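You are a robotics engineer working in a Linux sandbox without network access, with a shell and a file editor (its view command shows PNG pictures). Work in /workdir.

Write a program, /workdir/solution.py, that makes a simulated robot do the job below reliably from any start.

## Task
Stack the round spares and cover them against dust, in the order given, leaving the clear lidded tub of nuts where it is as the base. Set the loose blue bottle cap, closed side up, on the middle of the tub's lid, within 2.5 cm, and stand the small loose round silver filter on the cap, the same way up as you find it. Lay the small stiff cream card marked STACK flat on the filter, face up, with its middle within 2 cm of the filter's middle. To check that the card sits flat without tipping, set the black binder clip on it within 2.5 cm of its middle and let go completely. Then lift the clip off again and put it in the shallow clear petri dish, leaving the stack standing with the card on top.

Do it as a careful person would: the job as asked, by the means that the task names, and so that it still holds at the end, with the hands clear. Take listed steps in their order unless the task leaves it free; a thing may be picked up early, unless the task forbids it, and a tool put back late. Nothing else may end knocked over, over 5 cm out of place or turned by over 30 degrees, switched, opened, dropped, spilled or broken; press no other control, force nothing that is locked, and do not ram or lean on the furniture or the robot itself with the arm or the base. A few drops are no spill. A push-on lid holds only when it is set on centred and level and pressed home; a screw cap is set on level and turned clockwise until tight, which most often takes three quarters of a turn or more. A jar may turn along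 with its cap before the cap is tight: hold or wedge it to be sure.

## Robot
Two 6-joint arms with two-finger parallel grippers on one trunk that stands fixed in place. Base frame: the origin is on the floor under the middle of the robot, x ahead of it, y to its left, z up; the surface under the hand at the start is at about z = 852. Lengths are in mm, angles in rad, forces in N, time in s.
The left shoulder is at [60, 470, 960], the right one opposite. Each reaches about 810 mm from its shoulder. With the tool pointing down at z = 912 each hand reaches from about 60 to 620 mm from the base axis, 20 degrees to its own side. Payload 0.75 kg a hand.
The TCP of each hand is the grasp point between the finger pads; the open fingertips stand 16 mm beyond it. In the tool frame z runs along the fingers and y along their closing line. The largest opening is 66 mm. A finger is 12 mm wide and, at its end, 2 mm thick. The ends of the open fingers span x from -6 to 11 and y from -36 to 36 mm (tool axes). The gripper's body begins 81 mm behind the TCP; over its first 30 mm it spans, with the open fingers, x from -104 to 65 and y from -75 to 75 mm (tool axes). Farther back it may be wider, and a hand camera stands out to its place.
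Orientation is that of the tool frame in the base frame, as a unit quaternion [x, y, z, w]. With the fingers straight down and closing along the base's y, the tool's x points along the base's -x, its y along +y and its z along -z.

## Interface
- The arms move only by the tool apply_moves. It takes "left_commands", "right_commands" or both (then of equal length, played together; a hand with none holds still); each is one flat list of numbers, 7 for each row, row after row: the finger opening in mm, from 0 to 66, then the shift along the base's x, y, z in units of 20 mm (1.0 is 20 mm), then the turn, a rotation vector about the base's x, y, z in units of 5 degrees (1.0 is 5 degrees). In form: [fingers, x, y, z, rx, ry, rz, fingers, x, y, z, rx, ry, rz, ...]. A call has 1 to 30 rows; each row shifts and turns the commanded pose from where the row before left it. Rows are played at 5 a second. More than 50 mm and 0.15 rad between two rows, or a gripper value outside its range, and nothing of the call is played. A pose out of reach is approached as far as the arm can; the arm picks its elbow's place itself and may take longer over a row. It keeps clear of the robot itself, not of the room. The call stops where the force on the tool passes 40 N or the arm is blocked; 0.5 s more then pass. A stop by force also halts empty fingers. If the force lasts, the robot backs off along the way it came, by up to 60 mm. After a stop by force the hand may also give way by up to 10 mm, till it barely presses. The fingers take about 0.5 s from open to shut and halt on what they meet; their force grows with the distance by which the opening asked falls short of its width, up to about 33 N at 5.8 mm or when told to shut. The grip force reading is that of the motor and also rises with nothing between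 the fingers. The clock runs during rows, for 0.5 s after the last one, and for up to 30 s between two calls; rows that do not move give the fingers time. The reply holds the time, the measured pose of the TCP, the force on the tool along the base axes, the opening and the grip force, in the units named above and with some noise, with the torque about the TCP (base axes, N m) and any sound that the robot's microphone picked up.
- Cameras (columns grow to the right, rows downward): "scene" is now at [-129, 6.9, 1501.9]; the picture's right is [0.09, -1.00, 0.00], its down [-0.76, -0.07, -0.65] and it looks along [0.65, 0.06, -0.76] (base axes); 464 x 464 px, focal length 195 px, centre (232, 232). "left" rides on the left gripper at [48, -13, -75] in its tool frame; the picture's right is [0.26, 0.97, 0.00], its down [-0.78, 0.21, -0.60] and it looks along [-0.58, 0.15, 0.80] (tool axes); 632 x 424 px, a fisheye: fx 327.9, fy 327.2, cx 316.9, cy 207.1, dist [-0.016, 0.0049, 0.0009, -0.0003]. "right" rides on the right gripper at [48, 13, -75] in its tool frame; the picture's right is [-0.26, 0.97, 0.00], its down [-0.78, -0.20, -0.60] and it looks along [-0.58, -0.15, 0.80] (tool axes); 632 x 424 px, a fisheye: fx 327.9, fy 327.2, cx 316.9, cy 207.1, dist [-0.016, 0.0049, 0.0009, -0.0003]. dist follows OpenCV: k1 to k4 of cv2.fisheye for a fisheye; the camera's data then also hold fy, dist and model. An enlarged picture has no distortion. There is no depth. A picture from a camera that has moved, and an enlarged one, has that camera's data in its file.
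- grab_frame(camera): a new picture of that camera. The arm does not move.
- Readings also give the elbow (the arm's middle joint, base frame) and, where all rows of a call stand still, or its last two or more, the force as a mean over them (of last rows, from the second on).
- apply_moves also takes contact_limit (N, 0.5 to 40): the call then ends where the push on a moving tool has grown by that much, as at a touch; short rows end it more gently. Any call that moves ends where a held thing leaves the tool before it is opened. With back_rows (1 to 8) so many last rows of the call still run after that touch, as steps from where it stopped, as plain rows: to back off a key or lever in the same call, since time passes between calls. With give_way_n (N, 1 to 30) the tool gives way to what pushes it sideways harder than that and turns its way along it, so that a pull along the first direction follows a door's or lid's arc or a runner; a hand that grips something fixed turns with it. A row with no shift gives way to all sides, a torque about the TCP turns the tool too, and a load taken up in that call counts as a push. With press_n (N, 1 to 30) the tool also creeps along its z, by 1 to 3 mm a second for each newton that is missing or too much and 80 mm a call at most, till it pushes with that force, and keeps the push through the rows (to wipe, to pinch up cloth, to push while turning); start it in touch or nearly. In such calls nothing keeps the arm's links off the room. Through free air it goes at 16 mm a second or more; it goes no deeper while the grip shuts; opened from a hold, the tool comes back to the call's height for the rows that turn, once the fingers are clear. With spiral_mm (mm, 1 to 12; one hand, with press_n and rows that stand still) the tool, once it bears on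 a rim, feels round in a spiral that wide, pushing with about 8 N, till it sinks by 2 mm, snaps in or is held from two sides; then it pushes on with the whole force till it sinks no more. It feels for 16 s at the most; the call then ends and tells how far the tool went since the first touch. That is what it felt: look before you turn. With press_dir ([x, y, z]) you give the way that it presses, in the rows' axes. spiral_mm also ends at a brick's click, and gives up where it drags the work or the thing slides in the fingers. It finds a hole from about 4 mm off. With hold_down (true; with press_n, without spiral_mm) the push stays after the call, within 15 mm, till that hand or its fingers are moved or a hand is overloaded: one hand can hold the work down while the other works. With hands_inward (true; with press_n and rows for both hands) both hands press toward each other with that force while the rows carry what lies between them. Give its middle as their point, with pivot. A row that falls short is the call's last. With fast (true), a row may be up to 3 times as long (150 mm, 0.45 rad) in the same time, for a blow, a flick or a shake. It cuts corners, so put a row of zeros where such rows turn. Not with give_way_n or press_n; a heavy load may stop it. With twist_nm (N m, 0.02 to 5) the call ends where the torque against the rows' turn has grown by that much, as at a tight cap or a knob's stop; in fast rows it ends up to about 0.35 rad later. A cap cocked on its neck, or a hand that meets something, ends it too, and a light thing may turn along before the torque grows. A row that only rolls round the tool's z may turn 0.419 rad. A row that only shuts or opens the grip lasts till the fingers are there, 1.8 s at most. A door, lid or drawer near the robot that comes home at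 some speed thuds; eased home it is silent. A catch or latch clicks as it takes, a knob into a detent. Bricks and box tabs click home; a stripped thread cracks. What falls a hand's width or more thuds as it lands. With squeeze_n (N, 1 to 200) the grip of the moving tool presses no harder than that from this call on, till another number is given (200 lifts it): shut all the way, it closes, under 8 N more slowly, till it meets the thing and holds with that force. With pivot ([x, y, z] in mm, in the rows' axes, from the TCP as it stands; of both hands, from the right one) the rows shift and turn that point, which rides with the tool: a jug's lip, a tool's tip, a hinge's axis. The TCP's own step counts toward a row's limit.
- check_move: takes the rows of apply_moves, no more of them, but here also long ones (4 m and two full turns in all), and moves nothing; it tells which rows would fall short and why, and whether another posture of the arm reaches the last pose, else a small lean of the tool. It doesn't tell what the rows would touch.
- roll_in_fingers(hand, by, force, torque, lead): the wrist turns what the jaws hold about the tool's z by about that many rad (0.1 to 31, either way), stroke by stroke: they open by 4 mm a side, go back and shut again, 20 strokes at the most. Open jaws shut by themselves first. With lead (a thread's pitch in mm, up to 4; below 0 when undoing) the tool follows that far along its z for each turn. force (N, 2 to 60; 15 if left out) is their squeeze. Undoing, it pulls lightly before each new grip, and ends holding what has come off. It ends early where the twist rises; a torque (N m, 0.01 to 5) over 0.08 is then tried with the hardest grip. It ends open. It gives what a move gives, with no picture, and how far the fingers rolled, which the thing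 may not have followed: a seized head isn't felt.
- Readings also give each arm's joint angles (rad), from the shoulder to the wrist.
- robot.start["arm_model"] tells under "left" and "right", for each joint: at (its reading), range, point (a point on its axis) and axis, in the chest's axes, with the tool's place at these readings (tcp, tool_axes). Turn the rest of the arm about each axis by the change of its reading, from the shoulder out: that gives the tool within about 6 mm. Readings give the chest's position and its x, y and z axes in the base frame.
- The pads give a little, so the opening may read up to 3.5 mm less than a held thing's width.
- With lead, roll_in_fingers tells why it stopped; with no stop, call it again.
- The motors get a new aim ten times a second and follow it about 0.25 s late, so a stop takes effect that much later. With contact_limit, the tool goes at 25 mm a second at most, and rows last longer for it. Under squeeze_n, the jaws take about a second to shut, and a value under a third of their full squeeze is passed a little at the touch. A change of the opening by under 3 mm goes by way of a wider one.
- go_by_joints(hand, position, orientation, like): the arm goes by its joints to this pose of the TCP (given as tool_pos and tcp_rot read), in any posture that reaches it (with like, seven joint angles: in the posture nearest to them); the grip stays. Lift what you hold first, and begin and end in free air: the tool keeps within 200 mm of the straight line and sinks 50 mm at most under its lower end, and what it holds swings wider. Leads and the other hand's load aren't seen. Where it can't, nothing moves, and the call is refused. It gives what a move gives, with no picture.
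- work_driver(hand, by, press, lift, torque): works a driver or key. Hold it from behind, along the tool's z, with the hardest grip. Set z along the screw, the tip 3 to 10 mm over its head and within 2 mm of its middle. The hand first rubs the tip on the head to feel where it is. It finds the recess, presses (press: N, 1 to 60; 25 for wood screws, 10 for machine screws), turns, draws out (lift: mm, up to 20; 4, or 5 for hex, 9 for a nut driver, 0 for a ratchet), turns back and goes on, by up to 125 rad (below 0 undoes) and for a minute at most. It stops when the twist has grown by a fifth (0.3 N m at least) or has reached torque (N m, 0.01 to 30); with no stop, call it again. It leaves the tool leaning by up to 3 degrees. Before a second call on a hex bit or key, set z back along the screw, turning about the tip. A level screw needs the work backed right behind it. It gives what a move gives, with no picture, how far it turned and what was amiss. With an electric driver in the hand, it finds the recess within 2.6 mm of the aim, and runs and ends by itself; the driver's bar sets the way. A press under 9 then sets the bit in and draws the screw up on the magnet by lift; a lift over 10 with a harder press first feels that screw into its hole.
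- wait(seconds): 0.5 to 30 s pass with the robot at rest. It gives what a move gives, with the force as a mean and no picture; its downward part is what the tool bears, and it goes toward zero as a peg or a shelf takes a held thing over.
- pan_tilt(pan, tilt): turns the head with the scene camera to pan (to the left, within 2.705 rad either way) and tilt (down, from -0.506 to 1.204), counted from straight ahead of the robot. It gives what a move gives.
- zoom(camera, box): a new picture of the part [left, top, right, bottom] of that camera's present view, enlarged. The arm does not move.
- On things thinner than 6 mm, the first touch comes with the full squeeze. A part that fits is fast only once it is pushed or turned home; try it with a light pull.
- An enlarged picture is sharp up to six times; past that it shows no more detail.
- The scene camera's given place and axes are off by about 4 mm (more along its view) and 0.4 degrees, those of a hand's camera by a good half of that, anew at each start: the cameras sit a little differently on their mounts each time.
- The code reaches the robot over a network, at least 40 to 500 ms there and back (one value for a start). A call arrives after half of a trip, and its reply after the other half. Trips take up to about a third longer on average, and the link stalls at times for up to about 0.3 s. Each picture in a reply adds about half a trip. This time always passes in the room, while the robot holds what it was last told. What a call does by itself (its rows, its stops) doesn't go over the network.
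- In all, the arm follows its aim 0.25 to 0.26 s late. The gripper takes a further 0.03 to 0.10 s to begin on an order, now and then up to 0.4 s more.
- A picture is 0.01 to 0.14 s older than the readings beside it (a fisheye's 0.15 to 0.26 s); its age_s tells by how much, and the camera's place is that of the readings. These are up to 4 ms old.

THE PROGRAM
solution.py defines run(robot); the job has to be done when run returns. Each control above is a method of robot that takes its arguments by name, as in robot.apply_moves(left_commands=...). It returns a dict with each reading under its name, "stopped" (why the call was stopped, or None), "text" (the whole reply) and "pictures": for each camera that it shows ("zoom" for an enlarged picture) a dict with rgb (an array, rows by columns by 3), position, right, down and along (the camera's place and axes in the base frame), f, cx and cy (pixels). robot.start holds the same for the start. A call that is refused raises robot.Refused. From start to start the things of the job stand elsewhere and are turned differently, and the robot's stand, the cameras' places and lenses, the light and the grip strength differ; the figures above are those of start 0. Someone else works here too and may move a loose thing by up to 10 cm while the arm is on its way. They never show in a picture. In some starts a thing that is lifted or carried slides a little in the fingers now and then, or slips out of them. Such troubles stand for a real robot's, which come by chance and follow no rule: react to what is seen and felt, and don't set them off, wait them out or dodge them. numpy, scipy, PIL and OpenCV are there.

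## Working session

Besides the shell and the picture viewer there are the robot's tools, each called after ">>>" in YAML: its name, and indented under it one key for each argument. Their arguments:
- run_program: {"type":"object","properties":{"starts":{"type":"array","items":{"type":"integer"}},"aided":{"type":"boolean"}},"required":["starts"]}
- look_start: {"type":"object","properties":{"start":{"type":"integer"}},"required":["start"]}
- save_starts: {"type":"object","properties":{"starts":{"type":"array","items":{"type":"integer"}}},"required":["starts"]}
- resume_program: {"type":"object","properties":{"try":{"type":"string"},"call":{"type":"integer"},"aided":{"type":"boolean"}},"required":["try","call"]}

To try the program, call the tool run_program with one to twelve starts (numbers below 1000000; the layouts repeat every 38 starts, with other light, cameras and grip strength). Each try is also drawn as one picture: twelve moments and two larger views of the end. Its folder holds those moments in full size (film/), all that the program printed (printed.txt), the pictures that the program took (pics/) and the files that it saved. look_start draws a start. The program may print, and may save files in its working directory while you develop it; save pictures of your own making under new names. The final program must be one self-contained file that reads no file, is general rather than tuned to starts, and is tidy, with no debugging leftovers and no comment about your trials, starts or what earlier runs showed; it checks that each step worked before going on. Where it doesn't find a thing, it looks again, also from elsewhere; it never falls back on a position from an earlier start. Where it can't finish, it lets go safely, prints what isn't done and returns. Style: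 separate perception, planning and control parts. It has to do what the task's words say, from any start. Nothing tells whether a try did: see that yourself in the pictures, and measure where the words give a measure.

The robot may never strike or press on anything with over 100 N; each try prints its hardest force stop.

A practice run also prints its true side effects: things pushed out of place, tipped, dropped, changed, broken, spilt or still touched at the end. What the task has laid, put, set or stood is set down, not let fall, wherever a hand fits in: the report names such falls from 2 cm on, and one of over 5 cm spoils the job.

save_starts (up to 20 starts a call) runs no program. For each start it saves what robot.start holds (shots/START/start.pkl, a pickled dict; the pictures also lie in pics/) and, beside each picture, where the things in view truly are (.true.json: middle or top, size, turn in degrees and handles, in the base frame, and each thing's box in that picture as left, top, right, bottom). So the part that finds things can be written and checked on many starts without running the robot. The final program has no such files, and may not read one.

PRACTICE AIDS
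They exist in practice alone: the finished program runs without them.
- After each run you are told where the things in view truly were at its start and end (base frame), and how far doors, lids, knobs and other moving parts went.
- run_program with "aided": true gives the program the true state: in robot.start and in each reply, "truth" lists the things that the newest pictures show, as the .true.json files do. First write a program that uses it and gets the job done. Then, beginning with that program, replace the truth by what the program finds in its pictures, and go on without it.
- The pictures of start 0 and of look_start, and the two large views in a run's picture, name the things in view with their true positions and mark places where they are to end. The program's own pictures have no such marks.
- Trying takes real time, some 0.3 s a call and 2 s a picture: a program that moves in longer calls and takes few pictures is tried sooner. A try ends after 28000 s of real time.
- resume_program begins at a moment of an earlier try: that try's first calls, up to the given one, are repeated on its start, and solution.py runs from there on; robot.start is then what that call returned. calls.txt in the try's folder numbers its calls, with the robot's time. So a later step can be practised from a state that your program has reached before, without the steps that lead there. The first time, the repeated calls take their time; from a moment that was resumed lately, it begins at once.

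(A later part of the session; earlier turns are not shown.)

View /workdir/view/a.png

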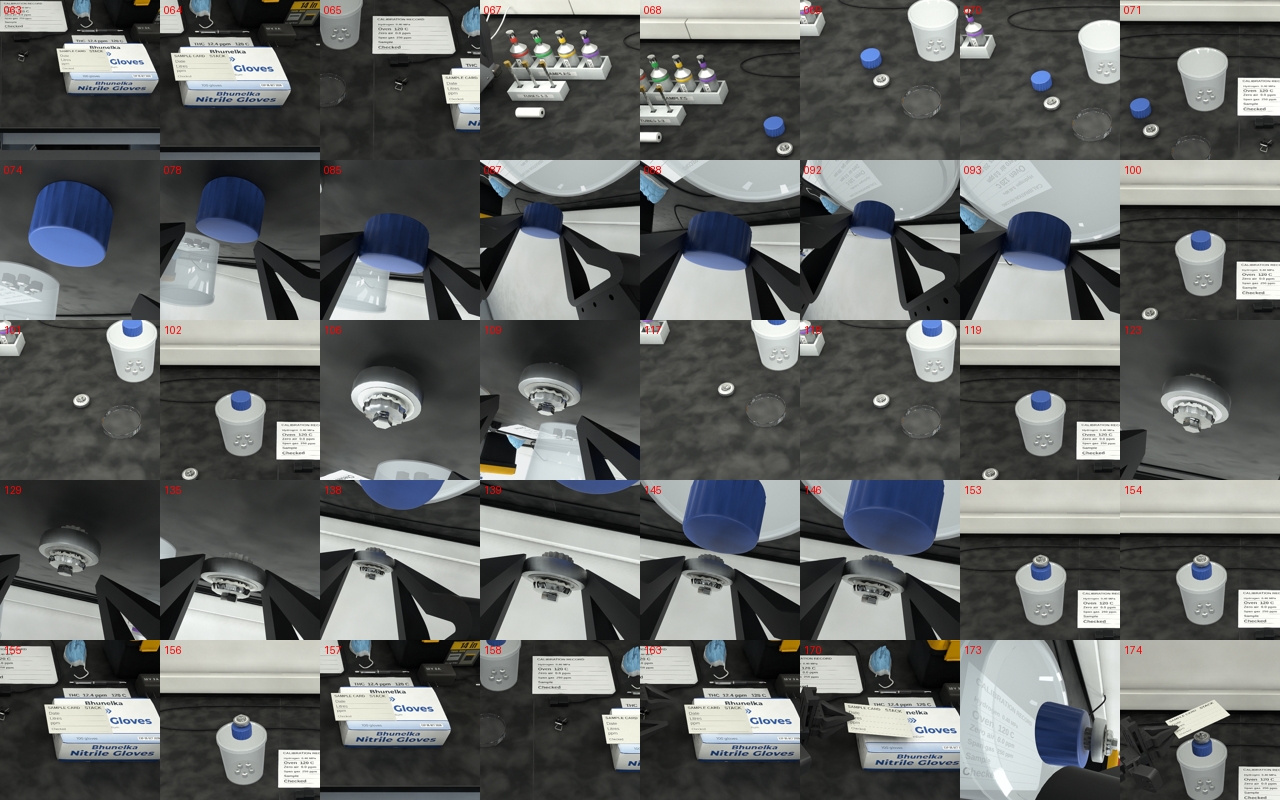

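>>> run_program:
  starts: [1001,1002,1003,1005,1007,1008,1009,1014,1015,1017,1018,1019]

```text
start 1001: the program ran to its end; ended at 471 s after 230 calls; force stops 0; side effects: none; picture: runs/053_start1001/film.png
truly, at the start (base frame, mm): cap middle [550.0, 250.0, 865.0], turned -90.0 degrees; tub lid middle [622.0, 99.0, 973.0], turned -3.0 degrees; spare filter middle [453.0, 388.0, 863.0], turned 23.0 degrees; sample card middle [370.0, -205.0, 918.0], turned -90.0 degrees; binder clip middle [420.0, -95.0, 858.0], turned 139.0 degrees; weighing dish top [412.0, -5.0, 856.0], turned 104.0 degrees; read key middle [243.0, 805.0, 1128.0], slid to -0.0 (shut 0.0, open 2.0); pump button middle [224.0, 747.0, 1042.0], slid to -0.0 (shut 0.0, open 2.0); span key middle [244.0, 842.0, 1128.0], slid to -0.0 (shut 0.0, open 2.0); zero key middle [244.0, 879.0, 1128.0], slid to -0.0 (shut 0.0, open 2.0); right lid latch middle [248.0, 685.0, 978.0], turned to 90.0 degrees (shut 0.0, open 90.0); print button middle [225.0, 842.0, 1042.0], slid to -0.0 (shut 0.0, open 2.0); clip jaw middle [419.0, -96.0, 864.0], turned to -0.0 degrees (shut 0.0, open 35.0); petri dish middle [412.0, -5.0, 859.0], turned 104.0 degrees; printer flap middle [223.0, 795.0, 985.0], turned to -0.0 degrees (shut 0.0, open 80.0); ignite key middle [245.0, 917.0, 1128.0], slid to -0.0 (shut 0.0, open 2.0)
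truly, at the end (base frame, mm): cap middle [620.0, 101.0, 987.0], turned -121.0 degrees; tub lid middle [621.0, 100.0, 973.0], turned -2.0 degrees; spare filter middle [620.0, 104.0, 1011.0], turned -28.0 degrees; sample card middle [618.0, 106.0, 1023.0], turned -69.0 degrees; binder clip middle [421.0, -6.0, 862.0], turned 69.0 degrees; weighing dish top [413.0, -1.0, 856.0], turned 104.0 degrees; left toolbox latch middle [532.0, -389.0, 991.0], turned to -0.0 degrees (shut 0.0, open 100.0); box of nitrile gloves middle [370.0, -270.0, 885.0], turned -90.0 degrees; right lid latch middle [248.0, 685.0, 978.0], turned to 90.0 degrees (shut 0.0, open 90.0); mains adaptor middle [504.0, -436.0, 873.0], turned -90.0 degrees; toolbox lid middle [629.0, -510.0, 1020.0], turned to -0.0 degrees (shut 0.0, open 105.0); right toolbox latch middle [542.0, -629.0, 991.0], turned to -0.0 degrees (shut 0.0, open 100.0); tube cap middle [588.0, 518.0, 953.0], turned -90.0 degrees; toolbox handle middle [648.0, -509.0, 1033.0], turned to -0.0 degrees (shut 0.0, open 95.0); result slip middle [497.0, -290.0, 852.0], its own corners [[472.0, -210.0, 852.0], [472.0, -370.0, 852.0], [522.0, -370.0, 853.0], [522.0, -210.0, 852.0]], 100% lying open
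truly, parts that move: read key slides from 0 (shut) to 2 (open) mm: -0 at the start, -0 to -0 on the way, -0 at the end; pump button slides from 0 (shut) to 2 (open) mm: -0 at the start, -0 to -0 on the way, -0 at the end; span key slides from 0 (shut) to 2 (open) mm: -0 at the start, -0 to -0 on the way, -0 at the end; zero key slides from 0 (shut) to 2 (open) mm: -0 at the start, -0 to -0 on the way, -0 at the end; right lid latch turns from 0 (shut) to 90 (open) degrees: 90 at the start, 90 to 90 on the way, 90 at the end; print button slides from 0 (shut) to 2 (open) mm: -0 at the start, -0 to -0 on the way, -0 at the end; clip jaw turns from 0 (shut) to 35 (open) degrees: -0 at the start, -0 to -0 on the way, -0 at the end; printer flap turns from 0 (shut) to 80 (open) degrees: -0 at the start, -0 to -0 on the way, -0 at the end
Done: set the cap on the tub's lid (2 mm off the middle)
Done: stand the filter on the cap (2 mm off the middle)
Done: lay the card on the filter (3 mm off the middle)
Done: set the clip on the card and let go (12 mm off the middle)
Done: put the clip in the dish (9 mm off the middle)
Done: leave the stack standing with the card on top (5 mm off the middle)
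The stack stands with the card on top, and the clip is in the dish.

start 1002: the simulator could not run this start; take another

start 1003: the program ran to its end; ended at 516 s after 231 calls; force stops 0; side effects: none; picture: runs/053_start1003/film.png
truly, at the start (base frame, mm): cap middle [600.0, 250.0, 865.0], turned -90.0 degrees; tub lid middle [688.0, 87.0, 973.0], turned 66.0 degrees; spare filter middle [495.0, 336.0, 863.0], turned -67.0 degrees; sample card middle [420.0, -205.0, 918.0], turned -90.0 degrees; binder clip middle [515.0, -134.0, 858.0], turned 162.0 degrees; weighing dish top [361.0, 56.0, 856.0], turned 3.0 degrees; right lid latch middle [297.0, 686.0, 978.0], turned to 90.0 degrees (shut 0.0, open 90.0); pump button middle [273.0, 748.0, 1042.0], slid to -0.0 (shut 0.0, open 2.0); read key middle [292.0, 806.0, 1128.0], slid to -0.0 (shut 0.0, open 2.0); printer flap middle [272.0, 796.0, 985.0], turned to -0.0 degrees (shut 0.0, open 80.0); print button middle [275.0, 843.0, 1042.0], slid to -0.0 (shut 0.0, open 2.0); power button middle [274.0, 814.0, 914.0], slid to -0.0 (shut 0.0, open 2.0); petri dish middle [361.0, 56.0, 859.0], turned 3.0 degrees; box of nitrile gloves middle [420.0, -270.0, 885.0], turned -90.0 degrees; clip jaw middle [514.0, -135.0, 864.0], turned to -0.0 degrees (shut 0.0, open 35.0); analyser lid middle [330.0, 932.0, 1181.0], turned to 183.5 degrees (shut 0.0, open 184.0)
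truly, at the end (base frame, mm): cap middle [674.0, 94.0, 987.0], turned -128.0 degrees; tub lid middle [686.0, 88.0, 973.0], turned 67.0 degrees; spare filter middle [674.0, 95.0, 1011.0], turned -42.0 degrees; sample card middle [670.0, 95.0, 1023.0], turned -61.0 degrees; binder clip middle [370.0, 53.0, 862.0], turned 68.0 degrees; weighing dish top [361.0, 56.0, 856.0], turned 3.0 degrees; box of nitrile gloves middle [420.0, -270.0, 885.0], turned -90.0 degrees; left toolbox latch middle [582.0, -389.0, 991.0], turned to -0.0 degrees (shut 0.0, open 100.0); right lid latch middle [297.0, 686.0, 978.0], turned to 90.0 degrees (shut 0.0, open 90.0); mains adaptor middle [554.0, -436.0, 873.0], turned -90.0 degrees
truly, parts that move: right lid latch turns from 0 (shut) to 90 (open) degrees: 90 at the start, 90 to 90 on the way, 90 at the end; pump button slides from 0 (shut) to 2 (open) mm: -0 at the start, -0 to -0 on the way, -0 at the end; read key slides from 0 (shut) to 2 (open) mm: -0 at the start, -0 to -0 on the way, -0 at the end; printer flap turns from 0 (shut) to 80 (open) degrees: -0 at the start, -0 to -0 on the way, -0 at the end; print button slides from 0 (shut) to 2 (open) mm: -0 at the start, -0 to -0 on the way, -0 at the end; power button slides from 0 (shut) to 2 (open) mm: -0 at the start, -0 to -0 on the way, -0 at the end; clip jaw turns from 0 (shut) to 35 (open) degrees: -0 at the start, -0 to -0 on the way, -0 at the end; analyser lid turns from 0 (shut) to 184 (open) degrees: 183.5 at the start, 183.5 to 183.5 on the way, 183.5 at the end
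Done: set the cap on the tub's lid (14 mm off the middle)
Done: stand the filter on the cap (2 mm off the middle)
Done: lay the card on the filter (4 mm off the middle)
Done: set the clip on the card and let go (9 mm off the middle)
Done: put the clip in the dish (9 mm off the middle)
Done: leave the stack standing with the card on top (4 mm off the middle)
The stack stands with the card on top, and the clip is in the dish.

start 1005: the simulator could not run this start; take another

start 1007: the program ran to its end; ended at 496 s after 242 calls; force stops 0; side effects: none; picture: runs/053_start1007/film.png
truly, at the start (base frame, mm): cap middle [600.0, 250.0, 865.0], turned -90.0 degrees; tub lid middle [677.0, 127.0, 973.0], turned -168.0 degrees; spare filter middle [531.0, 305.0, 863.0], turned -85.0 degrees; sample card middle [420.0, -205.0, 918.0], turned -90.0 degrees; binder clip middle [476.0, -68.0, 858.0], turned -23.0 degrees; weighing dish top [447.0, 173.0, 856.0], turned 20.0 degrees; pump button middle [273.0, 748.0, 1042.0], slid to -0.0 (shut 0.0, open 2.0); read key middle [292.0, 805.0, 1128.0], slid to -0.0 (shut 0.0, open 2.0); right lid latch middle [297.0, 685.0, 978.0], turned to 90.0 degrees (shut 0.0, open 90.0); printer flap middle [272.0, 796.0, 985.0], turned to 0.0 degrees (shut 0.0, open 80.0); span key middle [293.0, 843.0, 1128.0], slid to -0.0 (shut 0.0, open 2.0); zero key middle [294.0, 880.0, 1128.0], slid to -0.0 (shut 0.0, open 2.0); power button middle [274.0, 814.0, 914.0], slid to -0.0 (shut 0.0, open 2.0); analyser lid middle [330.0, 932.0, 1181.0], turned to 183.5 degrees (shut 0.0, open 184.0); clip jaw middle [476.0, -68.0, 864.0], turned to -0.0 degrees (shut 0.0, open 35.0); box of nitrile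 gloves middle [420.0, -270.0, 885.0], turned -90.0 degrees
truly, at the end (base frame, mm): cap middle [664.0, 136.0, 987.0], turned -125.0 degrees; tub lid middle [675.0, 128.0, 973.0], turned -168.0 degrees; spare filter middle [664.0, 137.0, 1011.0], turned -76.0 degrees; sample card middle [661.0, 137.0, 1023.0], turned -62.0 degrees; binder clip middle [453.0, 166.0, 862.0], turned 33.0 degrees; weighing dish top [447.0, 173.0, 856.0], turned 20.0 degrees; box of nitrile gloves middle [420.0, -270.0, 885.0], turned -90.0 degrees; left toolbox latch middle [582.0, -389.0, 991.0], turned to -0.0 degrees (shut 0.0, open 100.0); right lid latch middle [297.0, 685.0, 978.0], turned to 90.0 degrees (shut 0.0, open 90.0); mains adaptor middle [554.0, -436.0, 873.0], turned -90.0 degrees; clip jaw middle [453.0, 166.0, 868.0], turned to -0.0 degrees (shut 0.0, open 35.0)
truly, parts that move: pump button slides from 0 (shut) to 2 (open) mm: -0 at the start, -0 to -0 on the way, -0 at the end; read key slides from 0 (shut) to 2 (open) mm: -0 at the start, -0 to -0 on the way, -0 at the end; right lid latch turns from 0 (shut) to 90 (open) degrees: 90 at the start, 90 to 90 on the way, 90 at the end; printer flap turns from 0 (shut) to 80 (open) degrees: 0 at the start, 0 to 0 on the way, 0 at the end; span key slides from 0 (shut) to 2 (open) mm: -0 at the start, -0 to -0 on the way, -0 at the end; zero key slides from 0 (shut) to 2 (open) mm: -0 at the start, -0 to -0 on the way, -0 at the end; power button slides from 0 (shut) to 2 (open) mm: -0 at the start, -0 to -0 on the way, -0 at the end; analyser lid turns from 0 (shut) to 184 (open) degrees: 183.5 at the start, 183.5 to 183.5 on the way, 183.5 at the end
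Done: set the cap on the tub's lid (15 mm off the middle)
Done: stand the filter on the cap (2 mm off the middle)
Done: lay the card on the filter (3 mm off the middle)
Done: set the clip on the card and let go (11 mm off the middle)
Done: put the clip in the dish (8 mm off the middle)
Done: leave the stack standing with the card on top (4 mm off the middle)
The stack stands with the card on top, and the clip is in the dish.

start 1008: the program ran to its end; ended at 461 s after 220 calls; force stops 0; side effects: none; picture: runs/053_start1008/film.png
truly, at the start (base frame, mm): cap middle [550.0, 250.0, 865.0], turned -90.0 degrees; tub lid middle [509.0, 110.0, 973.0], turned -41.0 degrees; spare filter middle [313.0, 334.0, 863.0], turned 132.0 degrees; sample card middle [370.0, -205.0, 918.0], turned -90.0 degrees; binder clip middle [419.0, -109.0, 858.0], turned 106.0 degrees; weighing dish top [319.0, -18.0, 856.0], turned 170.0 degrees; petri dish middle [319.0, -18.0, 859.0], turned 170.0 degrees; clip jaw middle [419.0, -110.0, 864.0], turned to -0.0 degrees (shut 0.0, open 35.0); box of nitrile gloves middle [370.0, -270.0, 885.0], turned -90.0 degrees; tub of tube nuts middle [509.0, 110.0, 911.0], turned -41.0 degrees; mains connector middle [504.0, -61.0, 860.0], turned 0.0 degrees; result slip middle [497.0, -290.0, 852.0], its own corners [[472.0, -210.0, 852.0], [472.0, -370.0, 852.0], [522.0, -370.0, 853.0], [522.0, -210.0, 852.0]], 100% lying open; left toolbox latch middle [532.0, -389.0, 991.0], turned to -0.0 degrees (shut 0.0, open 100.0); pen middle [537.0, -300.0, 857.0], turned -90.0 degrees; calibration record middle [612.0, -97.0, 852.0], its own corners [[538.0, 8.0, 852.0], [538.0, -202.0, 852.0], [686.0, -202.0, 852.0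], [686.0, 8.0, 853.0]], 100% lying open; tool drawer middle [393.0, 220.0, 719.0], slid to 0.0 (shut 0.0, open 360.0)
truly, at the end (base frame, mm): cap middle [505.0, 111.0, 987.0], turned -88.0 degrees; tub lid middle [508.0, 111.0, 973.0], turned -41.0 degrees; spare filter middle [507.0, 112.0, 1011.0], turned 102.0 degrees; sample card middle [507.0, 113.0, 1023.0], turned -59.0 degrees; binder clip middle [315.0, -19.0, 862.0], turned -119.0 degrees; weighing dish top [317.0, -21.0, 856.0], turned 170.0 degrees; left toolbox latch middle [532.0, -389.0, 991.0], turned to -0.0 degrees (shut 0.0, open 100.0); box of nitrile gloves middle [370.0, -270.0, 885.0], turned -90.0 degrees; right lid latch middle [248.0, 685.0, 978.0], turned to 90.0 degrees (shut 0.0, open 90.0); mains adaptor middle [504.0, -436.0, 873.0], turned -90.0 degrees; toolbox lid middle [629.0, -510.0, 1020.0], turned to -0.0 degrees (shut 0.0, open 105.0); right toolbox latch middle [542.0, -629.0, 991.0], turned to -0.0 degrees (shut 0.0, open 100.0); tube cap middle [588.0, 518.0, 953.0], turned -90.0 degrees; toolbox handle middle [648.0, -509.0, 1033.0], turned to -0.0 degrees (shut 0.0, open 95.0); result slip middle [497.0, -290.0, 852.0], its own corners [[472.0, -210.0, 852.0], [472.0, -370.0, 852.0], [522.0, -370.0, 853.0], [522.0, -210.0, 852.0]], 100% lying open; pen middle [537.0, -300.0, 857.0], turned -90.0 degrees
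truly, parts that move: clip jaw turns from 0 (shut) to 35 (open) degrees: -0 at the start, -0 to 2.5 on the way, -0 at the end; left toolbox latch turns from 0 (shut) to 100 (open) degrees: -0 at the start, -0 to -0 on the way, -0 at the end; tool drawer slides from 0 (shut) to 360 (open) mm: 0 at the start, 0 to 0 on the way, 0 at the end; right lid latch turns from 0 (shut) to 90 (open) degrees: 90 at the start, 90 to 90 on the way, 90 at the end; toolbox lid turns from 0 (shut) to 105 (open) degrees: -0 at the start, -0 to -0 on the way, -0 at the end; toolbox handle turns from 0 (shut) to 95 (open) degrees: -0 at the start, -0 to -0 on the way, -0 at the end; right toolbox latch turns from 0 (shut) to 100 (open) degrees: -0 at the start, -0 to -0 on the way, -0 at the end
Done: set the cap on the tub's lid (1 mm off the middle)
Done: stand the filter on the cap (3 mm off the middle)
Done: lay the card on the filter (1 mm off the middle)
Done: set the clip on the card and let go (2 mm off the middle)
Done: put the clip in the dish (3 mm off the middle)
Done: leave the stack standing with the card on top (2 mm off the middle)
The stack stands with the card on top, and the clip is in the dish.

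start 1009: the simulator could not run this start; take another

start 1014: the simulator could not run this start; take another

start 1015: the simulator could not run this start; take another

start 1017: the program ran to its end; ended at 469 s after 235 calls; force stops 0; side effects: none; picture: runs/053_start1017/film.png
truly, at the start (base frame, mm): cap middle [600.0, 250.0, 865.0], turned -90.0 degrees; tub lid middle [575.0, 80.0, 973.0], turned -98.0 degrees; spare filter middle [520.0, 207.0, 863.0], turned -65.0 degrees; sample card middle [420.0, -205.0, 918.0], turned -90.0 degrees; binder clip middle [481.0, -116.0, 858.0], turned -65.0 degrees; weighing dish top [430.0, 3.0, 856.0], turned 58.0 degrees; read key middle [293.0, 805.0, 1128.0], slid to -0.0 (shut 0.0, open 2.0); pump button middle [274.0, 747.0, 1042.0], slid to -0.0 (shut 0.0, open 2.0); span key middle [293.0, 842.0, 1128.0], slid to -0.0 (shut 0.0, open 2.0); right lid latch middle [298.0, 685.0, 978.0], turned to 90.0 degrees (shut 0.0, open 90.0); zero key middle [294.0, 879.0, 1128.0], slid to -0.0 (shut 0.0, open 2.0); print button middle [275.0, 843.0, 1042.0], slid to -0.0 (shut 0.0, open 2.0); printer flap middle [273.0, 795.0, 985.0], turned to -0.0 degrees (shut 0.0, open 80.0); ignite key middle [295.0, 917.0, 1128.0], slid to -0.0 (shut 0.0, open 2.0); analyser lid middle [330.0, 932.0, 1181.0], turned to 183.5 degrees (shut 0.0, open 184.0); box of nitrile gloves middle [420.0, -270.0, 885.0], turned -90.0 degrees
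truly, at the end (base frame, mm): cap middle [575.0, 79.0, 987.0], turned -90.0 degrees; tub lid middle [575.0, 80.0, 973.0], turned -98.0 degrees; spare filter middle [572.0, 82.0, 1011.0], turned -58.0 degrees; sample card middle [571.0, 81.0, 1023.0], turned -51.0 degrees; binder clip middle [424.0, 1.0, 862.0], turned -111.0 degrees; weighing dish top [427.0, -3.0, 856.0], turned 58.0 degrees; box of nitrile gloves middle [420.0, -270.0, 885.0], turned -90.0 degrees; left toolbox latch middle [582.0, -389.0, 991.0], turned to -0.0 degrees (shut 0.0, open 100.0); right lid latch middle [298.0, 685.0, 978.0], turned to 90.0 degrees (shut 0.0, open 90.0); mains adaptor middle [554.0, -436.0, 873.0], turned -90.0 degrees
truly, parts that move: read key slides from 0 (shut) to 2 (open) mm: -0 at the start, -0 to -0 on the way, -0 at the end; pump button slides from 0 (shut) to 2 (open) mm: -0 at the start, -0 to -0 on the way, -0 at the end; span key slides from 0 (shut) to 2 (open) mm: -0 at the start, -0 to -0 on the way, -0 at the end; right lid latch turns from 0 (shut) to 90 (open) degrees: 90 at the start, 90 to 90 on the way, 90 at the end; zero key slides from 0 (shut) to 2 (open) mm: -0 at the start, -0 to -0 on the way, -0 at the end; print button slides from 0 (shut) to 2 (open) mm: -0 at the start, -0 to -0 on the way, -0 at the end; printer flap turns from 0 (shut) to 80 (open) degrees: -0 at the start, -0 to -0 on the way, -0 at the end; ignite key slides from 0 (shut) to 2 (open) mm: -0 at the start, -0 to -0 on the way, -0 at the end
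Done: set the cap on the tub's lid (1 mm off the middle)
Done: stand the filter on the cap (4 mm off the middle)
Done: lay the card on the filter (1 mm off the middle)
Trouble: the clip is not where it was
Done: set the clip on the card and let go (5 mm off the middle)
Done: put the clip in the dish (6 mm off the middle)
Done: leave the stack standing with the card on top (3 mm off the middle)
The stack stands with the card on top, and the clip is in the dish.

start 1018: the simulator could not run this start; take another

start 1019: the program ran to its end; ended at 475 s after 247 calls; force stops 0; side effects: none; picture: runs/053_start1019/film.png
truly, at the start (base frame, mm): cap middle [600.0, 300.0, 865.0], turned -90.0 degrees; tub lid middle [581.0, 132.0, 973.0], turned 101.0 degrees; spare filter middle [520.0, 400.0, 863.0], turned -38.0 degrees; sample card middle [420.0, -155.0, 918.0], turned -90.0 degrees; weighing dish top [358.0, 168.0, 856.0], turned 63.0 degrees; box of nitrile gloves middle [420.0, -220.0, 885.0], turned -90.0 degrees; petri dish middle [358.0, 168.0, 859.0], turned 63.0 degrees; clip jaw middle [535.0, -129.0, 864.0], turned to -0.0 degrees (shut 0.0, open 35.0); mains connector middle [554.0, -11.0, 860.0], turned 0.0 degrees; tub of tube nuts middle [581.0, 132.0, 911.0], turned 101.0 degrees; result slip middle [547.0, -240.0, 852.0], its own corners [[522.0, -160.0, 852.0], [522.0, -320.0, 852.0], [572.0, -320.0, 853.0], [572.0, -160.0, 852.0]], 100% lying open; left toolbox latch middle [582.0, -339.0, 991.0], turned to -0.0 degrees (shut 0.0, open 100.0); pen middle [587.0, -250.0, 857.0], turned -90.0 degrees
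truly, at the end (base frame, mm): cap middle [580.0, 131.0, 987.0], turned -92.0 degrees; tub lid middle [579.0, 134.0, 973.0], turned 100.0 degrees; spare filter middle [578.0, 132.0, 1011.0], turned -30.0 degrees; sample card middle [576.0, 133.0, 1023.0], turned -69.0 degrees; binder clip middle [354.0, 160.0, 862.0], turned 9.0 degrees; weighing dish top [351.0, 167.0, 856.0], turned 63.0 degrees; left toolbox latch middle [582.0, -339.0, 991.0], turned to -0.0 degrees (shut 0.0, open 100.0); box of nitrile gloves middle [420.0, -220.0, 885.0], turned -90.0 degrees; clip jaw middle [354.0, 161.0, 868.0], turned to -0.0 degrees (shut 0.0, open 35.0); petri dish middle [351.0, 167.0, 859.0], turned 63.0 degrees; right toolbox latch middle [592.0, -579.0, 991.0], turned to -0.0 degrees (shut 0.0, open 100.0); right lid latch middle [298.0, 735.0, 978.0], turned to 90.0 degrees (shut 0.0, open 90.0); mains adaptor middle [554.0, -386.0, 873.0], turned -90.0 degrees
truly, parts that move: clip jaw turns from 0 (shut) to 35 (open) degrees: -0 at the start, -0 to -0 on the way, -0 at the end; left toolbox latch turns from 0 (shut) to 100 (open) degrees: -0 at the start, -0 to -0 on the way, -0 at the end; right lid latch turns from 0 (shut) to 90 (open) degrees: 90 at the start, 90 to 90 on the way, 90 at the end; toolbox lid turns from 0 (shut) to 105 (open) degrees: -0 at the start, -0 to -0 on the way, -0 at the end; toolbox handle turns from 0 (shut) to 95 (open) degrees: -0 at the start, -0 to -0 on the way, -0 at the end; right toolbox latch turns from 0 (shut) to 100 (open) degrees: -0 at the start, -0 to -0 on the way, -0 at the end; tool drawer slides from 0 (shut) to 360 (open) mm: 0 at the start, 0 to 0 on the way, 0 at the end
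Done: set the cap on the tub's lid (2 mm off the middle)
Done: stand the filter on the cap (2 mm off the middle)
Done: lay the card on the filter (3 mm off the middle)
Done: set the clip on the card and let go (7 mm off the middle)
Done: put the clip in the dish (9 mm off the middle)
Done: leave the stack standing with the card on top (4 mm off the middle)
The stack stands with the card on top, and the clip is in the dish.
```

>>> run_program:
  starts: [143,144,145,147,149,151,152,153,155,157,159,161]

```text
start 143: the program ran to its end; ended at 398 s after 215 calls; force stops 0; side effects: none; picture: runs/054_start143/film.png
truly, at the start (base frame, mm): cap middle [600.0, 250.0, 865.0], turned -90.0 degrees; tub lid middle [575.0, 80.0, 973.0], turned -98.0 degrees; spare filter middle [520.0, 207.0, 863.0], turned -65.0 degrees; sample card middle [420.0, -205.0, 918.0], turned -90.0 degrees; binder clip middle [481.0, -116.0, 858.0], turned -65.0 degrees; weighing dish top [430.0, 3.0, 856.0], turned 58.0 degrees; box of nitrile gloves middle [420.0, -270.0, 885.0], turned -90.0 degrees; petri dish middle [430.0, 3.0, 859.0], turned 58.0 degrees; clip jaw middle [482.0, -116.0, 864.0], turned to -0.0 degrees (shut 0.0, open 35.0); tub of tube nuts middle [575.0, 80.0, 911.0], turned -98.0 degrees; tube nut middle [556.0, 77.0, 862.0], turned -6.0 degrees; tube nut middle [566.0, 97.0, 862.0], turned -29.0 degrees; tube nut middle [572.0, 61.0, 862.0], turned -98.0 degrees; tube nut middle [592.0, 72.0, 862.0], turned -75.0 degrees; mains connector middle [554.0, -61.0, 860.0], turned 0.0 degrees; tool drawer middle [443.0, 220.0, 719.0], slid to 0.0 (shut 0.0, open 360.0)
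truly, at the end (base frame, mm): cap middle [581.0, 86.0, 987.0], turned -93.0 degrees; tub lid middle [573.0, 82.0, 973.0], turned -98.0 degrees; spare filter middle [581.0, 87.0, 1011.0], turned -60.0 degrees; sample card middle [584.0, 89.0, 1023.0], turned -53.0 degrees; binder clip middle [426.0, 6.0, 862.0], turned -107.0 degrees; weighing dish top [431.0, 6.0, 856.0], turned 58.0 degrees; box of nitrile gloves middle [419.0, -272.0, 885.0], turned -90.0 degrees; left toolbox latch middle [582.0, -389.0, 991.0], turned to -0.0 degrees (shut 0.0, open 100.0); right lid latch middle [298.0, 685.0, 978.0], turned to 90.0 degrees (shut 0.0, open 90.0); mains adaptor middle [554.0, -436.0, 873.0], turned -90.0 degrees
truly, parts that move: clip jaw turns from 0 (shut) to 35 (open) degrees: -0 at the start, -0 to -0 on the way, -0 at the end; tool drawer slides from 0 (shut) to 360 (open) mm: 0 at the start, 0 to 0 on the way, 0 at the end; left toolbox latch turns from 0 (shut) to 100 (open) degrees: -0 at the start, -0 to -0 on the way, -0 at the end; right lid latch turns from 0 (shut) to 90 (open) degrees: 90 at the start, 90 to 90 on the way, 90 at the end; toolbox lid turns from 0 (shut) to 105 (open) degrees: -0 at the start, -0 to -0 on the way, -0 at the end; toolbox handle turns from 0 (shut) to 95 (open) degrees: -0 at the start, -0 to -0 on the way, -0 at the end; right toolbox latch turns from 0 (shut) to 100 (open) degrees: -0 at the start, -0 to -0 on the way, -0 at the end
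Done: set the cap on the tub's lid (1 mm off the middle)
Done: stand the filter on the cap (2 mm off the middle)
Done: lay the card on the filter (3 mm off the middle)
Done: set the clip on the card and let go (12 mm off the middle)
Done: put the clip in the dish (4 mm off the middle)
Done: leave the stack standing with the card on top (13 mm off the middle)
The stack stands with the card on top, and the clip is in the dish.

start 144: the program ran to its end; ended at 431 s after 229 calls; force stops 0; side effects: none; picture: runs/054_start144/film.png
truly, at the start (base frame, mm): cap middle [600.0, 250.0, 865.0], turned -90.0 degrees; tub lid middle [551.0, 128.0, 973.0], turned 176.0 degrees; spare filter middle [486.0, 341.0, 863.0], turned -173.0 degrees; sample card middle [420.0, -205.0, 918.0], turned -90.0 degrees; binder clip middle [428.0, -121.0, 858.0], turned -36.0 degrees; weighing dish top [315.0, 214.0, 856.0], turned -166.0 degrees; petri dish middle [315.0, 214.0, 859.0], turned -166.0 degrees; clip jaw middle [428.0, -120.0, 864.0], turned to -0.0 degrees (shut 0.0, open 35.0); tub of tube nuts middle [551.0, 128.0, 911.0], turned 176.0 degrees; box of nitrile gloves middle [420.0, -270.0, 885.0], turned -90.0 degrees; tube nut middle [532.0, 129.0, 862.0], turned 176.0 degrees; tube nut middle [546.0, 146.0, 862.0], turned -92.0 degrees; tube nut middle [544.0, 110.0, 862.0], turned -161.0 degrees; mains connector middle [554.0, -61.0, 860.0], turned 0.0 degrees; tool drawer middle [443.0, 220.0, 719.0], slid to 0.0 (shut 0.0, open 360.0); result slip middle [547.0, -290.0, 852.0], its own corners [[522.0, -210.0, 852.0], [522.0, -370.0, 852.0], [572.0, -370.0, 853.0], [572.0, -210.0, 852.0]], 100% lying open
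truly, at the end (base frame, mm): cap middle [547.0, 129.0, 987.0], turned -90.0 degrees; tub lid middle [550.0, 128.0, 973.0], turned 176.0 degrees; spare filter middle [548.0, 130.0, 1011.0], turned -152.0 degrees; sample card middle [545.0, 130.0, 1023.0], turned -60.0 degrees; binder clip middle [317.0, 215.0, 862.0], turned -165.0 degrees; weighing dish top [315.0, 214.0, 856.0], turned -166.0 degrees; left toolbox latch middle [582.0, -389.0, 991.0], turned to -0.0 degrees (shut 0.0, open 100.0); box of nitrile gloves middle [420.0, -270.0, 885.0], turned -90.0 degrees; clip jaw middle [317.0, 214.0, 868.0], turned to -0.0 degrees (shut 0.0, open 35.0); petri dish middle [315.0, 214.0, 859.0], turned -166.0 degrees; mains adaptor middle [554.0, -436.0, 873.0], turned -90.0 degrees
truly, parts that move: clip jaw turns from 0 (shut) to 35 (open) degrees: -0 at the start, -0 to 1 on the way, -0 at the end; tool drawer slides from 0 (shut) to 360 (open) mm: 0 at the start, 0 to 0 on the way, 0 at the end; right lid latch turns from 0 (shut) to 90 (open) degrees: 90 at the start, 90 to 90 on the way, 90 at the end; toolbox lid turns from 0 (shut) to 105 (open) degrees: -0 at the start, -0 to -0 on the way, -0 at the end; toolbox handle turns from 0 (shut) to 95 (open) degrees: -0 at the start, -0 to -0 on the way, -0 at the end; right toolbox latch turns from 0 (shut) to 100 (open) degrees: -0 at the start, -0 to -0 on the way, -0 at the end; left toolbox latch turns from 0 (shut) to 100 (open) degrees: -0 at the start, -0 to -0 on the way, -0 at the end
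Done: set the cap on the tub's lid (1 mm off the middle)
Trouble: the filter is not where it was
Done: stand the filter on the cap (1 mm off the middle)
Done: lay the card on the filter (2 mm off the middle)
Done: set the clip on the card and let go (7 mm off the middle)
Done: put the clip in the dish (2 mm off the middle)
Done: leave the stack standing with the card on top (7 mm off the middle)
The stack stands with the card on top, and the clip is in the dish.

start 145: the program ran to its end; ended at 460 s after 240 calls; force stops 0; side effects: none; picture: runs/054_start145/film.png
truly, at the start (base frame, mm): cap middle [600.0, 300.0, 865.0], turned -90.0 degrees; tub lid middle [581.0, 132.0, 973.0], turned 101.0 degrees; spare filter middle [520.0, 400.0, 863.0], turned -38.0 degrees; sample card middle [420.0, -155.0, 918.0], turned -90.0 degrees; weighing dish top [358.0, 168.0, 856.0], turned 63.0 degrees; petri dish middle [358.0, 168.0, 859.0], turned 63.0 degrees; box of nitrile gloves middle [420.0, -220.0, 885.0], turned -90.0 degrees; clip jaw middle [535.0, -129.0, 864.0], turned to -0.0 degrees (shut 0.0, open 35.0); mains connector middle [554.0, -11.0, 860.0], turned 0.0 degrees; tub of tube nuts middle [581.0, 132.0, 911.0], turned 101.0 degrees; tube nut middle [562.0, 134.0, 862.0], turned 124.0 degrees; tube nut middle [573.0, 115.0, 862.0], turned 147.0 degrees; result slip middle [547.0, -240.0, 852.0], its own corners [[522.0, -160.0, 852.0], [522.0, -320.0, 852.0], [572.0, -320.0, 853.0], [572.0, -160.0, 852.0]], 100% lying open; tube nut middle [595.0, 119.0, 862.0], turned 170.0 degrees; pen middle [587.0, -250.0, 857.0], turned -90.0 degrees; tool drawer middle [443.0, 270.0, 719.0], slid to 0.0 (shut 0.0, open 360.0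)
truly, at the end (base frame, mm): cap middle [577.0, 135.0, 987.0], turned -91.0 degrees; tub lid middle [578.0, 134.0, 973.0], turned 101.0 degrees; spare filter middle [578.0, 133.0, 1011.0], turned -28.0 degrees; sample card middle [576.0, 137.0, 1023.0], turned -68.0 degrees; binder clip middle [359.0, 169.0, 862.0], turned -172.0 degrees; weighing dish top [358.0, 168.0, 856.0], turned 63.0 degrees; left toolbox latch middle [582.0, -339.0, 991.0], turned to -0.0 degrees (shut 0.0, open 100.0); box of nitrile gloves middle [420.0, -220.0, 885.0], turned -90.0 degrees; clip jaw middle [359.0, 168.0, 868.0], turned to -0.0 degrees (shut 0.0, open 35.0); right toolbox latch middle [592.0, -579.0, 991.0], turned to -0.0 degrees (shut 0.0, open 100.0); petri dish middle [358.0, 168.0, 859.0], turned 63.0 degrees; right lid latch middle [298.0, 735.0, 978.0], turned to 90.0 degrees (shut 0.0, open 90.0); mains adaptor middle [554.0, -386.0, 873.0], turned -90.0 degrees; toolbox lid middle [679.0, -460.0, 1020.0], turned to -0.0 degrees (shut 0.0, open 105.0); adaptor connector middle [540.0, -505.0, 860.0], turned -90.0 degrees
truly, parts that move: clip jaw turns from 0 (shut) to 35 (open) degrees: -0 at the start, -0 to -0 on the way, -0 at the end; tool drawer slides from 0 (shut) to 360 (open) mm: 0 at the start, 0 to 0 on the way, 0 at the end; right lid latch turns from 0 (shut) to 90 (open) degrees: 90 at the start, 90 to 90 on the way, 90 at the end; toolbox lid turns from 0 (shut) to 105 (open) degrees: -0 at the start, -0 to -0 on the way, -0 at the end; toolbox handle turns from 0 (shut) to 95 (open) degrees: -0 at the start, -0 to -0 on the way, -0 at the end; right toolbox latch turns from 0 (shut) to 100 (open) degrees: -0 at the start, -0 to -0 on the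 way, -0 at the end; left toolbox latch turns from 0 (shut) to 100 (open) degrees: -0 at the start, -0 to -0 on the way, -0 at the end
Done: set the cap on the tub's lid (0 mm off the middle)
Done: stand the filter on the cap (1 mm off the middle)
Done: lay the card on the filter (4 mm off the middle)
Done: set the clip on the card and let go (4 mm off the middle)
Done: put the clip in the dish (1 mm off the middle)
Done: leave the stack standing with the card on top (6 mm off the middle)
The stack stands with the card on top, and the clip is in the dish.

start 147: the program ran to its end; ended at 463 s after 235 calls; force stops 0; side effects: none; picture: runs/054_start147/film.png
truly, at the start (base frame, mm): cap middle [650.0, 300.0, 865.0], turned -90.0 degrees; tub lid middle [661.0, 153.0, 973.0], turned -80.0 degrees; spare filter middle [388.0, 259.0, 863.0], turned 64.0 degrees; sample card middle [470.0, -155.0, 918.0], turned -90.0 degrees; binder clip middle [499.0, -22.0, 858.0], turned 129.0 degrees; weighing dish top [378.0, 83.0, 856.0], turned 3.0 degrees; petri dish middle [378.0, 83.0, 859.0], turned 3.0 degrees; clip jaw middle [498.0, -22.0, 864.0], turned to -0.0 degrees (shut 0.0, open 35.0); box of nitrile gloves middle [470.0, -220.0, 885.0], turned -90.0 degrees; tub of tube nuts middle [661.0, 153.0, 911.0], turned -80.0 degrees; tube nut middle [647.0, 166.0, 862.0], turned -11.0 degrees; tube nut middle [669.0, 170.0, 862.0], turned -34.0 degrees; tool drawer middle [493.0, 270.0, 719.0], slid to 0.0 (shut 0.0, open 360.0); mains connector middle [604.0, -11.0, 860.0], turned 0.0 degrees; tube nut middle [680.0, 150.0, 862.0], turned -57.0 degrees; result slip middle [597.0, -240.0, 852.0], its own corners [[572.0, -160.0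, 852.0], [572.0, -320.0, 852.0], [622.0, -320.0, 853.0], [622.0, -160.0, 852.0]], 100% lying open
truly, at the end (base frame, mm): cap middle [662.0, 152.0, 987.0], turned -89.0 degrees; tub lid middle [661.0, 153.0, 973.0], turned -80.0 degrees; spare filter middle [662.0, 153.0, 1011.0], turned 100.0 degrees; sample card middle [658.0, 153.0, 1023.0], turned -61.0 degrees; binder clip middle [385.0, 81.0, 862.0], turned 75.0 degrees; weighing dish top [378.0, 83.0, 856.0], turned 3.0 degrees; box of nitrile gloves middle [470.0, -220.0, 885.0], turned -90.0 degrees; left toolbox latch middle [632.0, -339.0, 991.0], turned to -0.0 degrees (shut 0.0, open 100.0); right lid latch middle [348.0, 735.0, 978.0], turned to 90.0 degrees (shut 0.0, open 90.0)
truly, parts that move: clip jaw turns from 0 (shut) to 35 (open) degrees: -0 at the start, -0 to -0 on the way, -0 at the end; tool drawer slides from 0 (shut) to 360 (open) mm: 0 at the start, 0 to 0 on the way, 0 at the end; right lid latch turns from 0 (shut) to 90 (open) degrees: 90 at the start, 90 to 90 on the way, 90 at the end; left toolbox latch turns from 0 (shut) to 100 (open) degrees: -0 at the start, -0 to -0 on the way, -0 at the end; toolbox lid turns from 0 (shut) to 105 (open) degrees: -0 at the start, -0 to -0 on the way, -0 at the end; toolbox handle turns from 0 (shut) to 95 (open) degrees: -0 at the start, -0 to -0 on the way, -0 at the end; right toolbox latch turns from 0 (shut) to 100 (open) degrees: -0 at the start, -0 to -0 on the way, -0 at the end
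Done: set the cap on the tub's lid (2 mm off the middle)
Done: stand the filter on the cap (1 mm off the middle)
Done: lay the card on the filter (4 mm off the middle)
Done: set the clip on the card and let go (10 mm off the middle)
Done: put the clip in the dish (7 mm off the middle)
Done: leave the stack standing with the card on top (4 mm off the middle)
The stack stands with the card on top, and the clip is in the dish.

start 149: the program ran to its end; ended at 488 s after 229 calls; force stops 0; side effects: none; picture: runs/054_start149/film.png
truly, at the start (base frame, mm): cap middle [550.0, 200.0, 865.0], turned -90.0 degrees; tub lid middle [578.0, 91.0, 973.0], turned 174.0 degrees; spare filter middle [431.0, 178.0, 863.0], turned 173.0 degrees; sample card middle [370.0, -255.0, 918.0], turned -90.0 degrees; binder clip middle [421.0, -141.0, 858.0], turned 95.0 degrees; weighing dish top [323.0, -45.0, 856.0], turned 114.0 degrees; clip jaw middle [421.0, -141.0, 864.0], turned to -0.0 degrees (shut 0.0, open 35.0); box of nitrile gloves middle [370.0, -320.0, 885.0], turned -90.0 degrees; petri dish middle [323.0, -45.0, 859.0], turned 114.0 degrees; mains connector middle [504.0, -111.0, 860.0], turned 0.0 degrees; result slip middle [497.0, -340.0, 852.0], its own corners [[472.0, -260.0, 852.0], [472.0, -420.0, 852.0], [522.0, -420.0, 853.0], [522.0, -260.0, 852.0]], 100% lying open; tub of tube nuts middle [578.0, 91.0, 911.0], turned 174.0 degrees; left toolbox latch middle [532.0, -439.0, 991.0], turned to -0.0 degrees (shut 0.0, open 100.0); tube nut middle [559.0, 93.0, 862.0], turned 174.0 degrees; pen middle [537.0, -350.0, 857.0], turned -90.0 degrees; tube nut middle [570.0, 73.0, 862.0], turned -163.0 degrees
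truly, at the end (base frame, mm): cap middle [577.0, 93.0, 987.0], turned -71.0 degrees; tub lid middle [574.0, 94.0, 973.0], turned 175.0 degrees; spare filter middle [576.0, 94.0, 1011.0], turned -166.0 degrees; sample card middle [575.0, 96.0, 1023.0], turned -52.0 degrees; binder clip middle [324.0, -50.0, 862.0], turned -7.0 degrees; weighing dish top [322.0, -45.0, 856.0], turned 114.0 degrees; left toolbox latch middle [532.0, -439.0, 991.0], turned to -0.0 degrees (shut 0.0, open 100.0); box of nitrile gloves middle [370.0, -320.0, 885.0], turned -90.0 degrees; right lid latch middle [248.0, 635.0, 978.0], turned to 90.0 degrees (shut 0.0, open 90.0); tube cap middle [588.0, 468.0, 953.0], turned -90.0 degrees; result slip middle [497.0, -340.0, 852.0], its own corners [[472.0, -260.0, 852.0], [472.0, -420.0, 852.0], [522.0, -420.0, 853.0], [522.0, -260.0, 852.0]], 100% lying open; mains adaptor middle [504.0, -486.0, 873.0], turned -90.0 degrees; tube cap middle [588.0, 510.0, 953.0], turned -90.0 degrees; toolbox lid middle [629.0, -560.0, 1020.0], turned to -0.0 degrees (shut 0.0, open 105.0); pen middle [537.0, -350.0, 857.0], turned -90.0 degrees; printer roll middle [512.0, 500.0, 864.0], turned -90.0 degrees
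truly, parts that move: clip jaw turns from 0 (shut) to 35 (open) degrees: -0 at the start, -0 to -0 on the way, -0 at the end; left toolbox latch turns from 0 (shut) to 100 (open) degrees: -0 at the start, -0 to -0 on the way, -0 at the end; right lid latch turns from 0 (shut) to 90 (open) degrees: 90 at the start, 90 to 90 on the way, 90 at the end; toolbox lid turns from 0 (shut) to 105 (open) degrees: -0 at the start, -0 to -0 on the way, -0 at the end; tool drawer slides from 0 (shut) to 360 (open) mm: 0 at the start, 0 to 0 on the way, 0 at the end
Done: set the cap on the tub's lid (1 mm off the middle)
Done: stand the filter on the cap (2 mm off the middle)
Done: lay the card on the filter (3 mm off the middle)
Done: set the clip on the card and let go (7 mm off the middle)
Done: put the clip in the dish (3 mm off the middle)
Done: leave the stack standing with the card on top (3 mm off the middle)
The stack stands with the card on top, and the clip is in the dish.

start 151: the program ran to its end; ended at 420 s after 199 calls; force stops 0; side effects: none; picture: runs/054_start151/film.png
truly, at the start (base frame, mm): cap middle [550.0, 200.0, 865.0], turned -90.0 degrees; tub lid middle [491.0, 71.0, 973.0], turned -7.0 degrees; spare filter middle [363.0, 318.0, 863.0], turned -114.0 degrees; sample card middle [370.0, -255.0, 918.0], turned -90.0 degrees; binder clip middle [392.0, -142.0, 858.0], turned -111.0 degrees; weighing dish top [346.0, 151.0, 856.0], turned -42.0 degrees; read key middle [243.0, 755.0, 1128.0], slid to -0.0 (shut 0.0, open 2.0); span key middle [244.0, 792.0, 1128.0], slid to -0.0 (shut 0.0, open 2.0); zero key middle [244.0, 829.0, 1128.0], slid to -0.0 (shut 0.0, open 2.0); pump button middle [224.0, 697.0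, 1042.0], slid to -0.0 (shut 0.0, open 2.0); print button middle [225.0, 792.0, 1042.0], slid to -0.0 (shut 0.0, open 2.0); analyser lid middle [280.0, 882.0, 1181.0], turned to 183.5 degrees (shut 0.0, open 184.0); printer flap middle [223.0, 745.0, 985.0], turned to 0.0 degrees (shut 0.0, open 80.0); right lid latch middle [248.0, 635.0, 978.0], turned to 90.0 degrees (shut 0.0, open 90.0); clip jaw middle [392.0, -143.0, 864.0], turned to -0.0 degrees (shut 0.0, open 35.0); power button middle [225.0, 763.0, 914.0], slid to -0.0 (shut 0.0, open 2.0)
truly, at the end (base frame, mm): cap middle [490.0, 72.0, 987.0], turned -89.0 degrees; tub lid middle [489.0, 72.0, 973.0], turned -6.0 degrees; spare filter middle [487.0, 75.0, 1011.0], turned -160.0 degrees; sample card middle [486.0, 76.0, 1023.0], turned -76.0 degrees; binder clip middle [342.0, 147.0, 862.0], turned -105.0 degrees; weighing dish top [344.0, 144.0, 856.0], turned -42.0 degrees; left toolbox latch middle [532.0, -439.0, 991.0], turned to -0.0 degrees (shut 0.0, open 100.0); box of nitrile gloves middle [370.0, -320.0, 885.0], turned -90.0 degrees; right lid latch middle [248.0, 635.0, 978.0], turned to 90.0 degrees (shut 0.0, open 90.0); tube cap middle [588.0, 468.0, 953.0], turned -90.0 degrees; clip jaw middle [343.0, 147.0, 868.0], turned to -0.0 degrees (shut 0.0, open 35.0); mains adaptor middle [504.0, -486.0, 873.0], turned -90.0 degrees; result slip middle [497.0, -340.0, 852.0], its own corners [[472.0, -260.0, 852.0], [472.0, -420.0, 852.0], [522.0, -420.0, 853.0], [522.0, -260.0, 852.0]], 100% lying open; tube cap middle [588.0, 510.0, 953.0], turned -90.0 degrees; petri dish middle [344.0, 144.0, 859.0], turned -42.0 degrees; toolbox lid middle [629.0, -560.0, 1020.0], turned to -0.0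 degrees (shut 0.0, open 105.0)
truly, parts that move: read key slides from 0 (shut) to 2 (open) mm: -0 at the start, -0 to -0 on the way, -0 at the end; span key slides from 0 (shut) to 2 (open) mm: -0 at the start, -0 to -0 on the way, -0 at the end; zero key slides from 0 (shut) to 2 (open) mm: -0 at the start, -0 to -0 on the way, -0 at the end; pump button slides from 0 (shut) to 2 (open) mm: -0 at the start, -0 to -0 on the way, -0 at the end; print button slides from 0 (shut) to 2 (open) mm: -0 at the start, -0 to -0 on the way, -0 at the end; analyser lid turns from 0 (shut) to 184 (open) degrees: 183.5 at the start, 183.5 to 183.5 on the way, 183.5 at the end; printer flap turns from 0 (shut) to 80 (open) degrees: 0 at the start, 0 to 0 on the way, 0 at the end; right lid latch turns from 0 (shut) to 90 (open) degrees: 90 at the start, 90 to 90 on the way, 90 at the end
Done: set the cap on the tub's lid (2 mm off the middle)
Done: stand the filter on the cap (2 mm off the middle)
Done: lay the card on the filter (2 mm off the middle)
Done: set the clip on the card and let go (4 mm off the middle)
Done: put the clip in the dish (6 mm off the middle)
Done: leave the stack standing with the card on top (6 mm off the middle)
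The stack stands with the card on top, and the clip is in the dish.

start 152: the program ran to its end; ended at 440 s after 197 calls; force stops 0; side effects: none; picture: runs/054_start152/film.png
truly, at the start (base frame, mm): cap middle [600.0, 250.0, 865.0], turned -90.0 degrees; tub lid middle [581.0, 148.0, 973.0], turned 81.0 degrees; spare filter middle [495.0, 333.0, 863.0], turned -175.0 degrees; sample card middle [420.0, -205.0, 918.0], turned -90.0 degrees; binder clip middle [483.0, -32.0, 858.0], turned 76.0 degrees; weighing dish top [333.0, 158.0, 856.0], turned -134.0 degrees; petri dish middle [333.0, 158.0, 859.0], turned -134.0 degrees; clip jaw middle [483.0, -31.0, 864.0], turned to -0.0 degrees (shut 0.0, open 35.0); box of nitrile gloves middle [420.0, -270.0, 885.0], turned -90.0 degrees; tub of tube nuts middle [581.0, 148.0, 911.0], turned 81.0 degrees; tube nut middle [564.0, 156.0, 862.0], turned 104.0 degrees; tube nut middle [568.0, 134.0, 862.0], turned 127.0 degrees; tube nut middle [584.0, 167.0, 862.0], turned 81.0 degrees; tube nut middle [590.0, 131.0, 862.0], turned 150.0 degrees; mains connector middle [554.0, -61.0, 860.0], turned 0.0 degrees; tool drawer middle [443.0, 220.0, 719.0], slid to 0.0 (shut 0.0, open 360.0)
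truly, at the end (base frame, mm): cap middle [581.0, 149.0, 987.0], turned -60.0 degrees; tub lid middle [581.0, 148.0, 973.0], turned 81.0 degrees; spare filter middle [579.0, 151.0, 1011.0], turned -161.0 degrees; sample card middle [576.0, 149.0, 1023.0], turned -61.0 degrees; binder clip middle [339.0, 161.0, 862.0], turned 73.0 degrees; weighing dish top [335.0, 165.0, 856.0], turned -134.0 degrees; box of nitrile gloves middle [420.0, -270.0, 885.0], turned -90.0 degrees; left toolbox latch middle [582.0, -389.0, 991.0], turned to -0.0 degrees (shut 0.0, open 100.0); right lid latch middle [298.0, 685.0, 978.0], turned to 90.0 degrees (shut 0.0, open 90.0); clip jaw middle [338.0, 162.0, 868.0], turned to -0.0 degrees (shut 0.0, open 35.0); petri dish middle [335.0, 165.0, 859.0], turned -134.0 degrees
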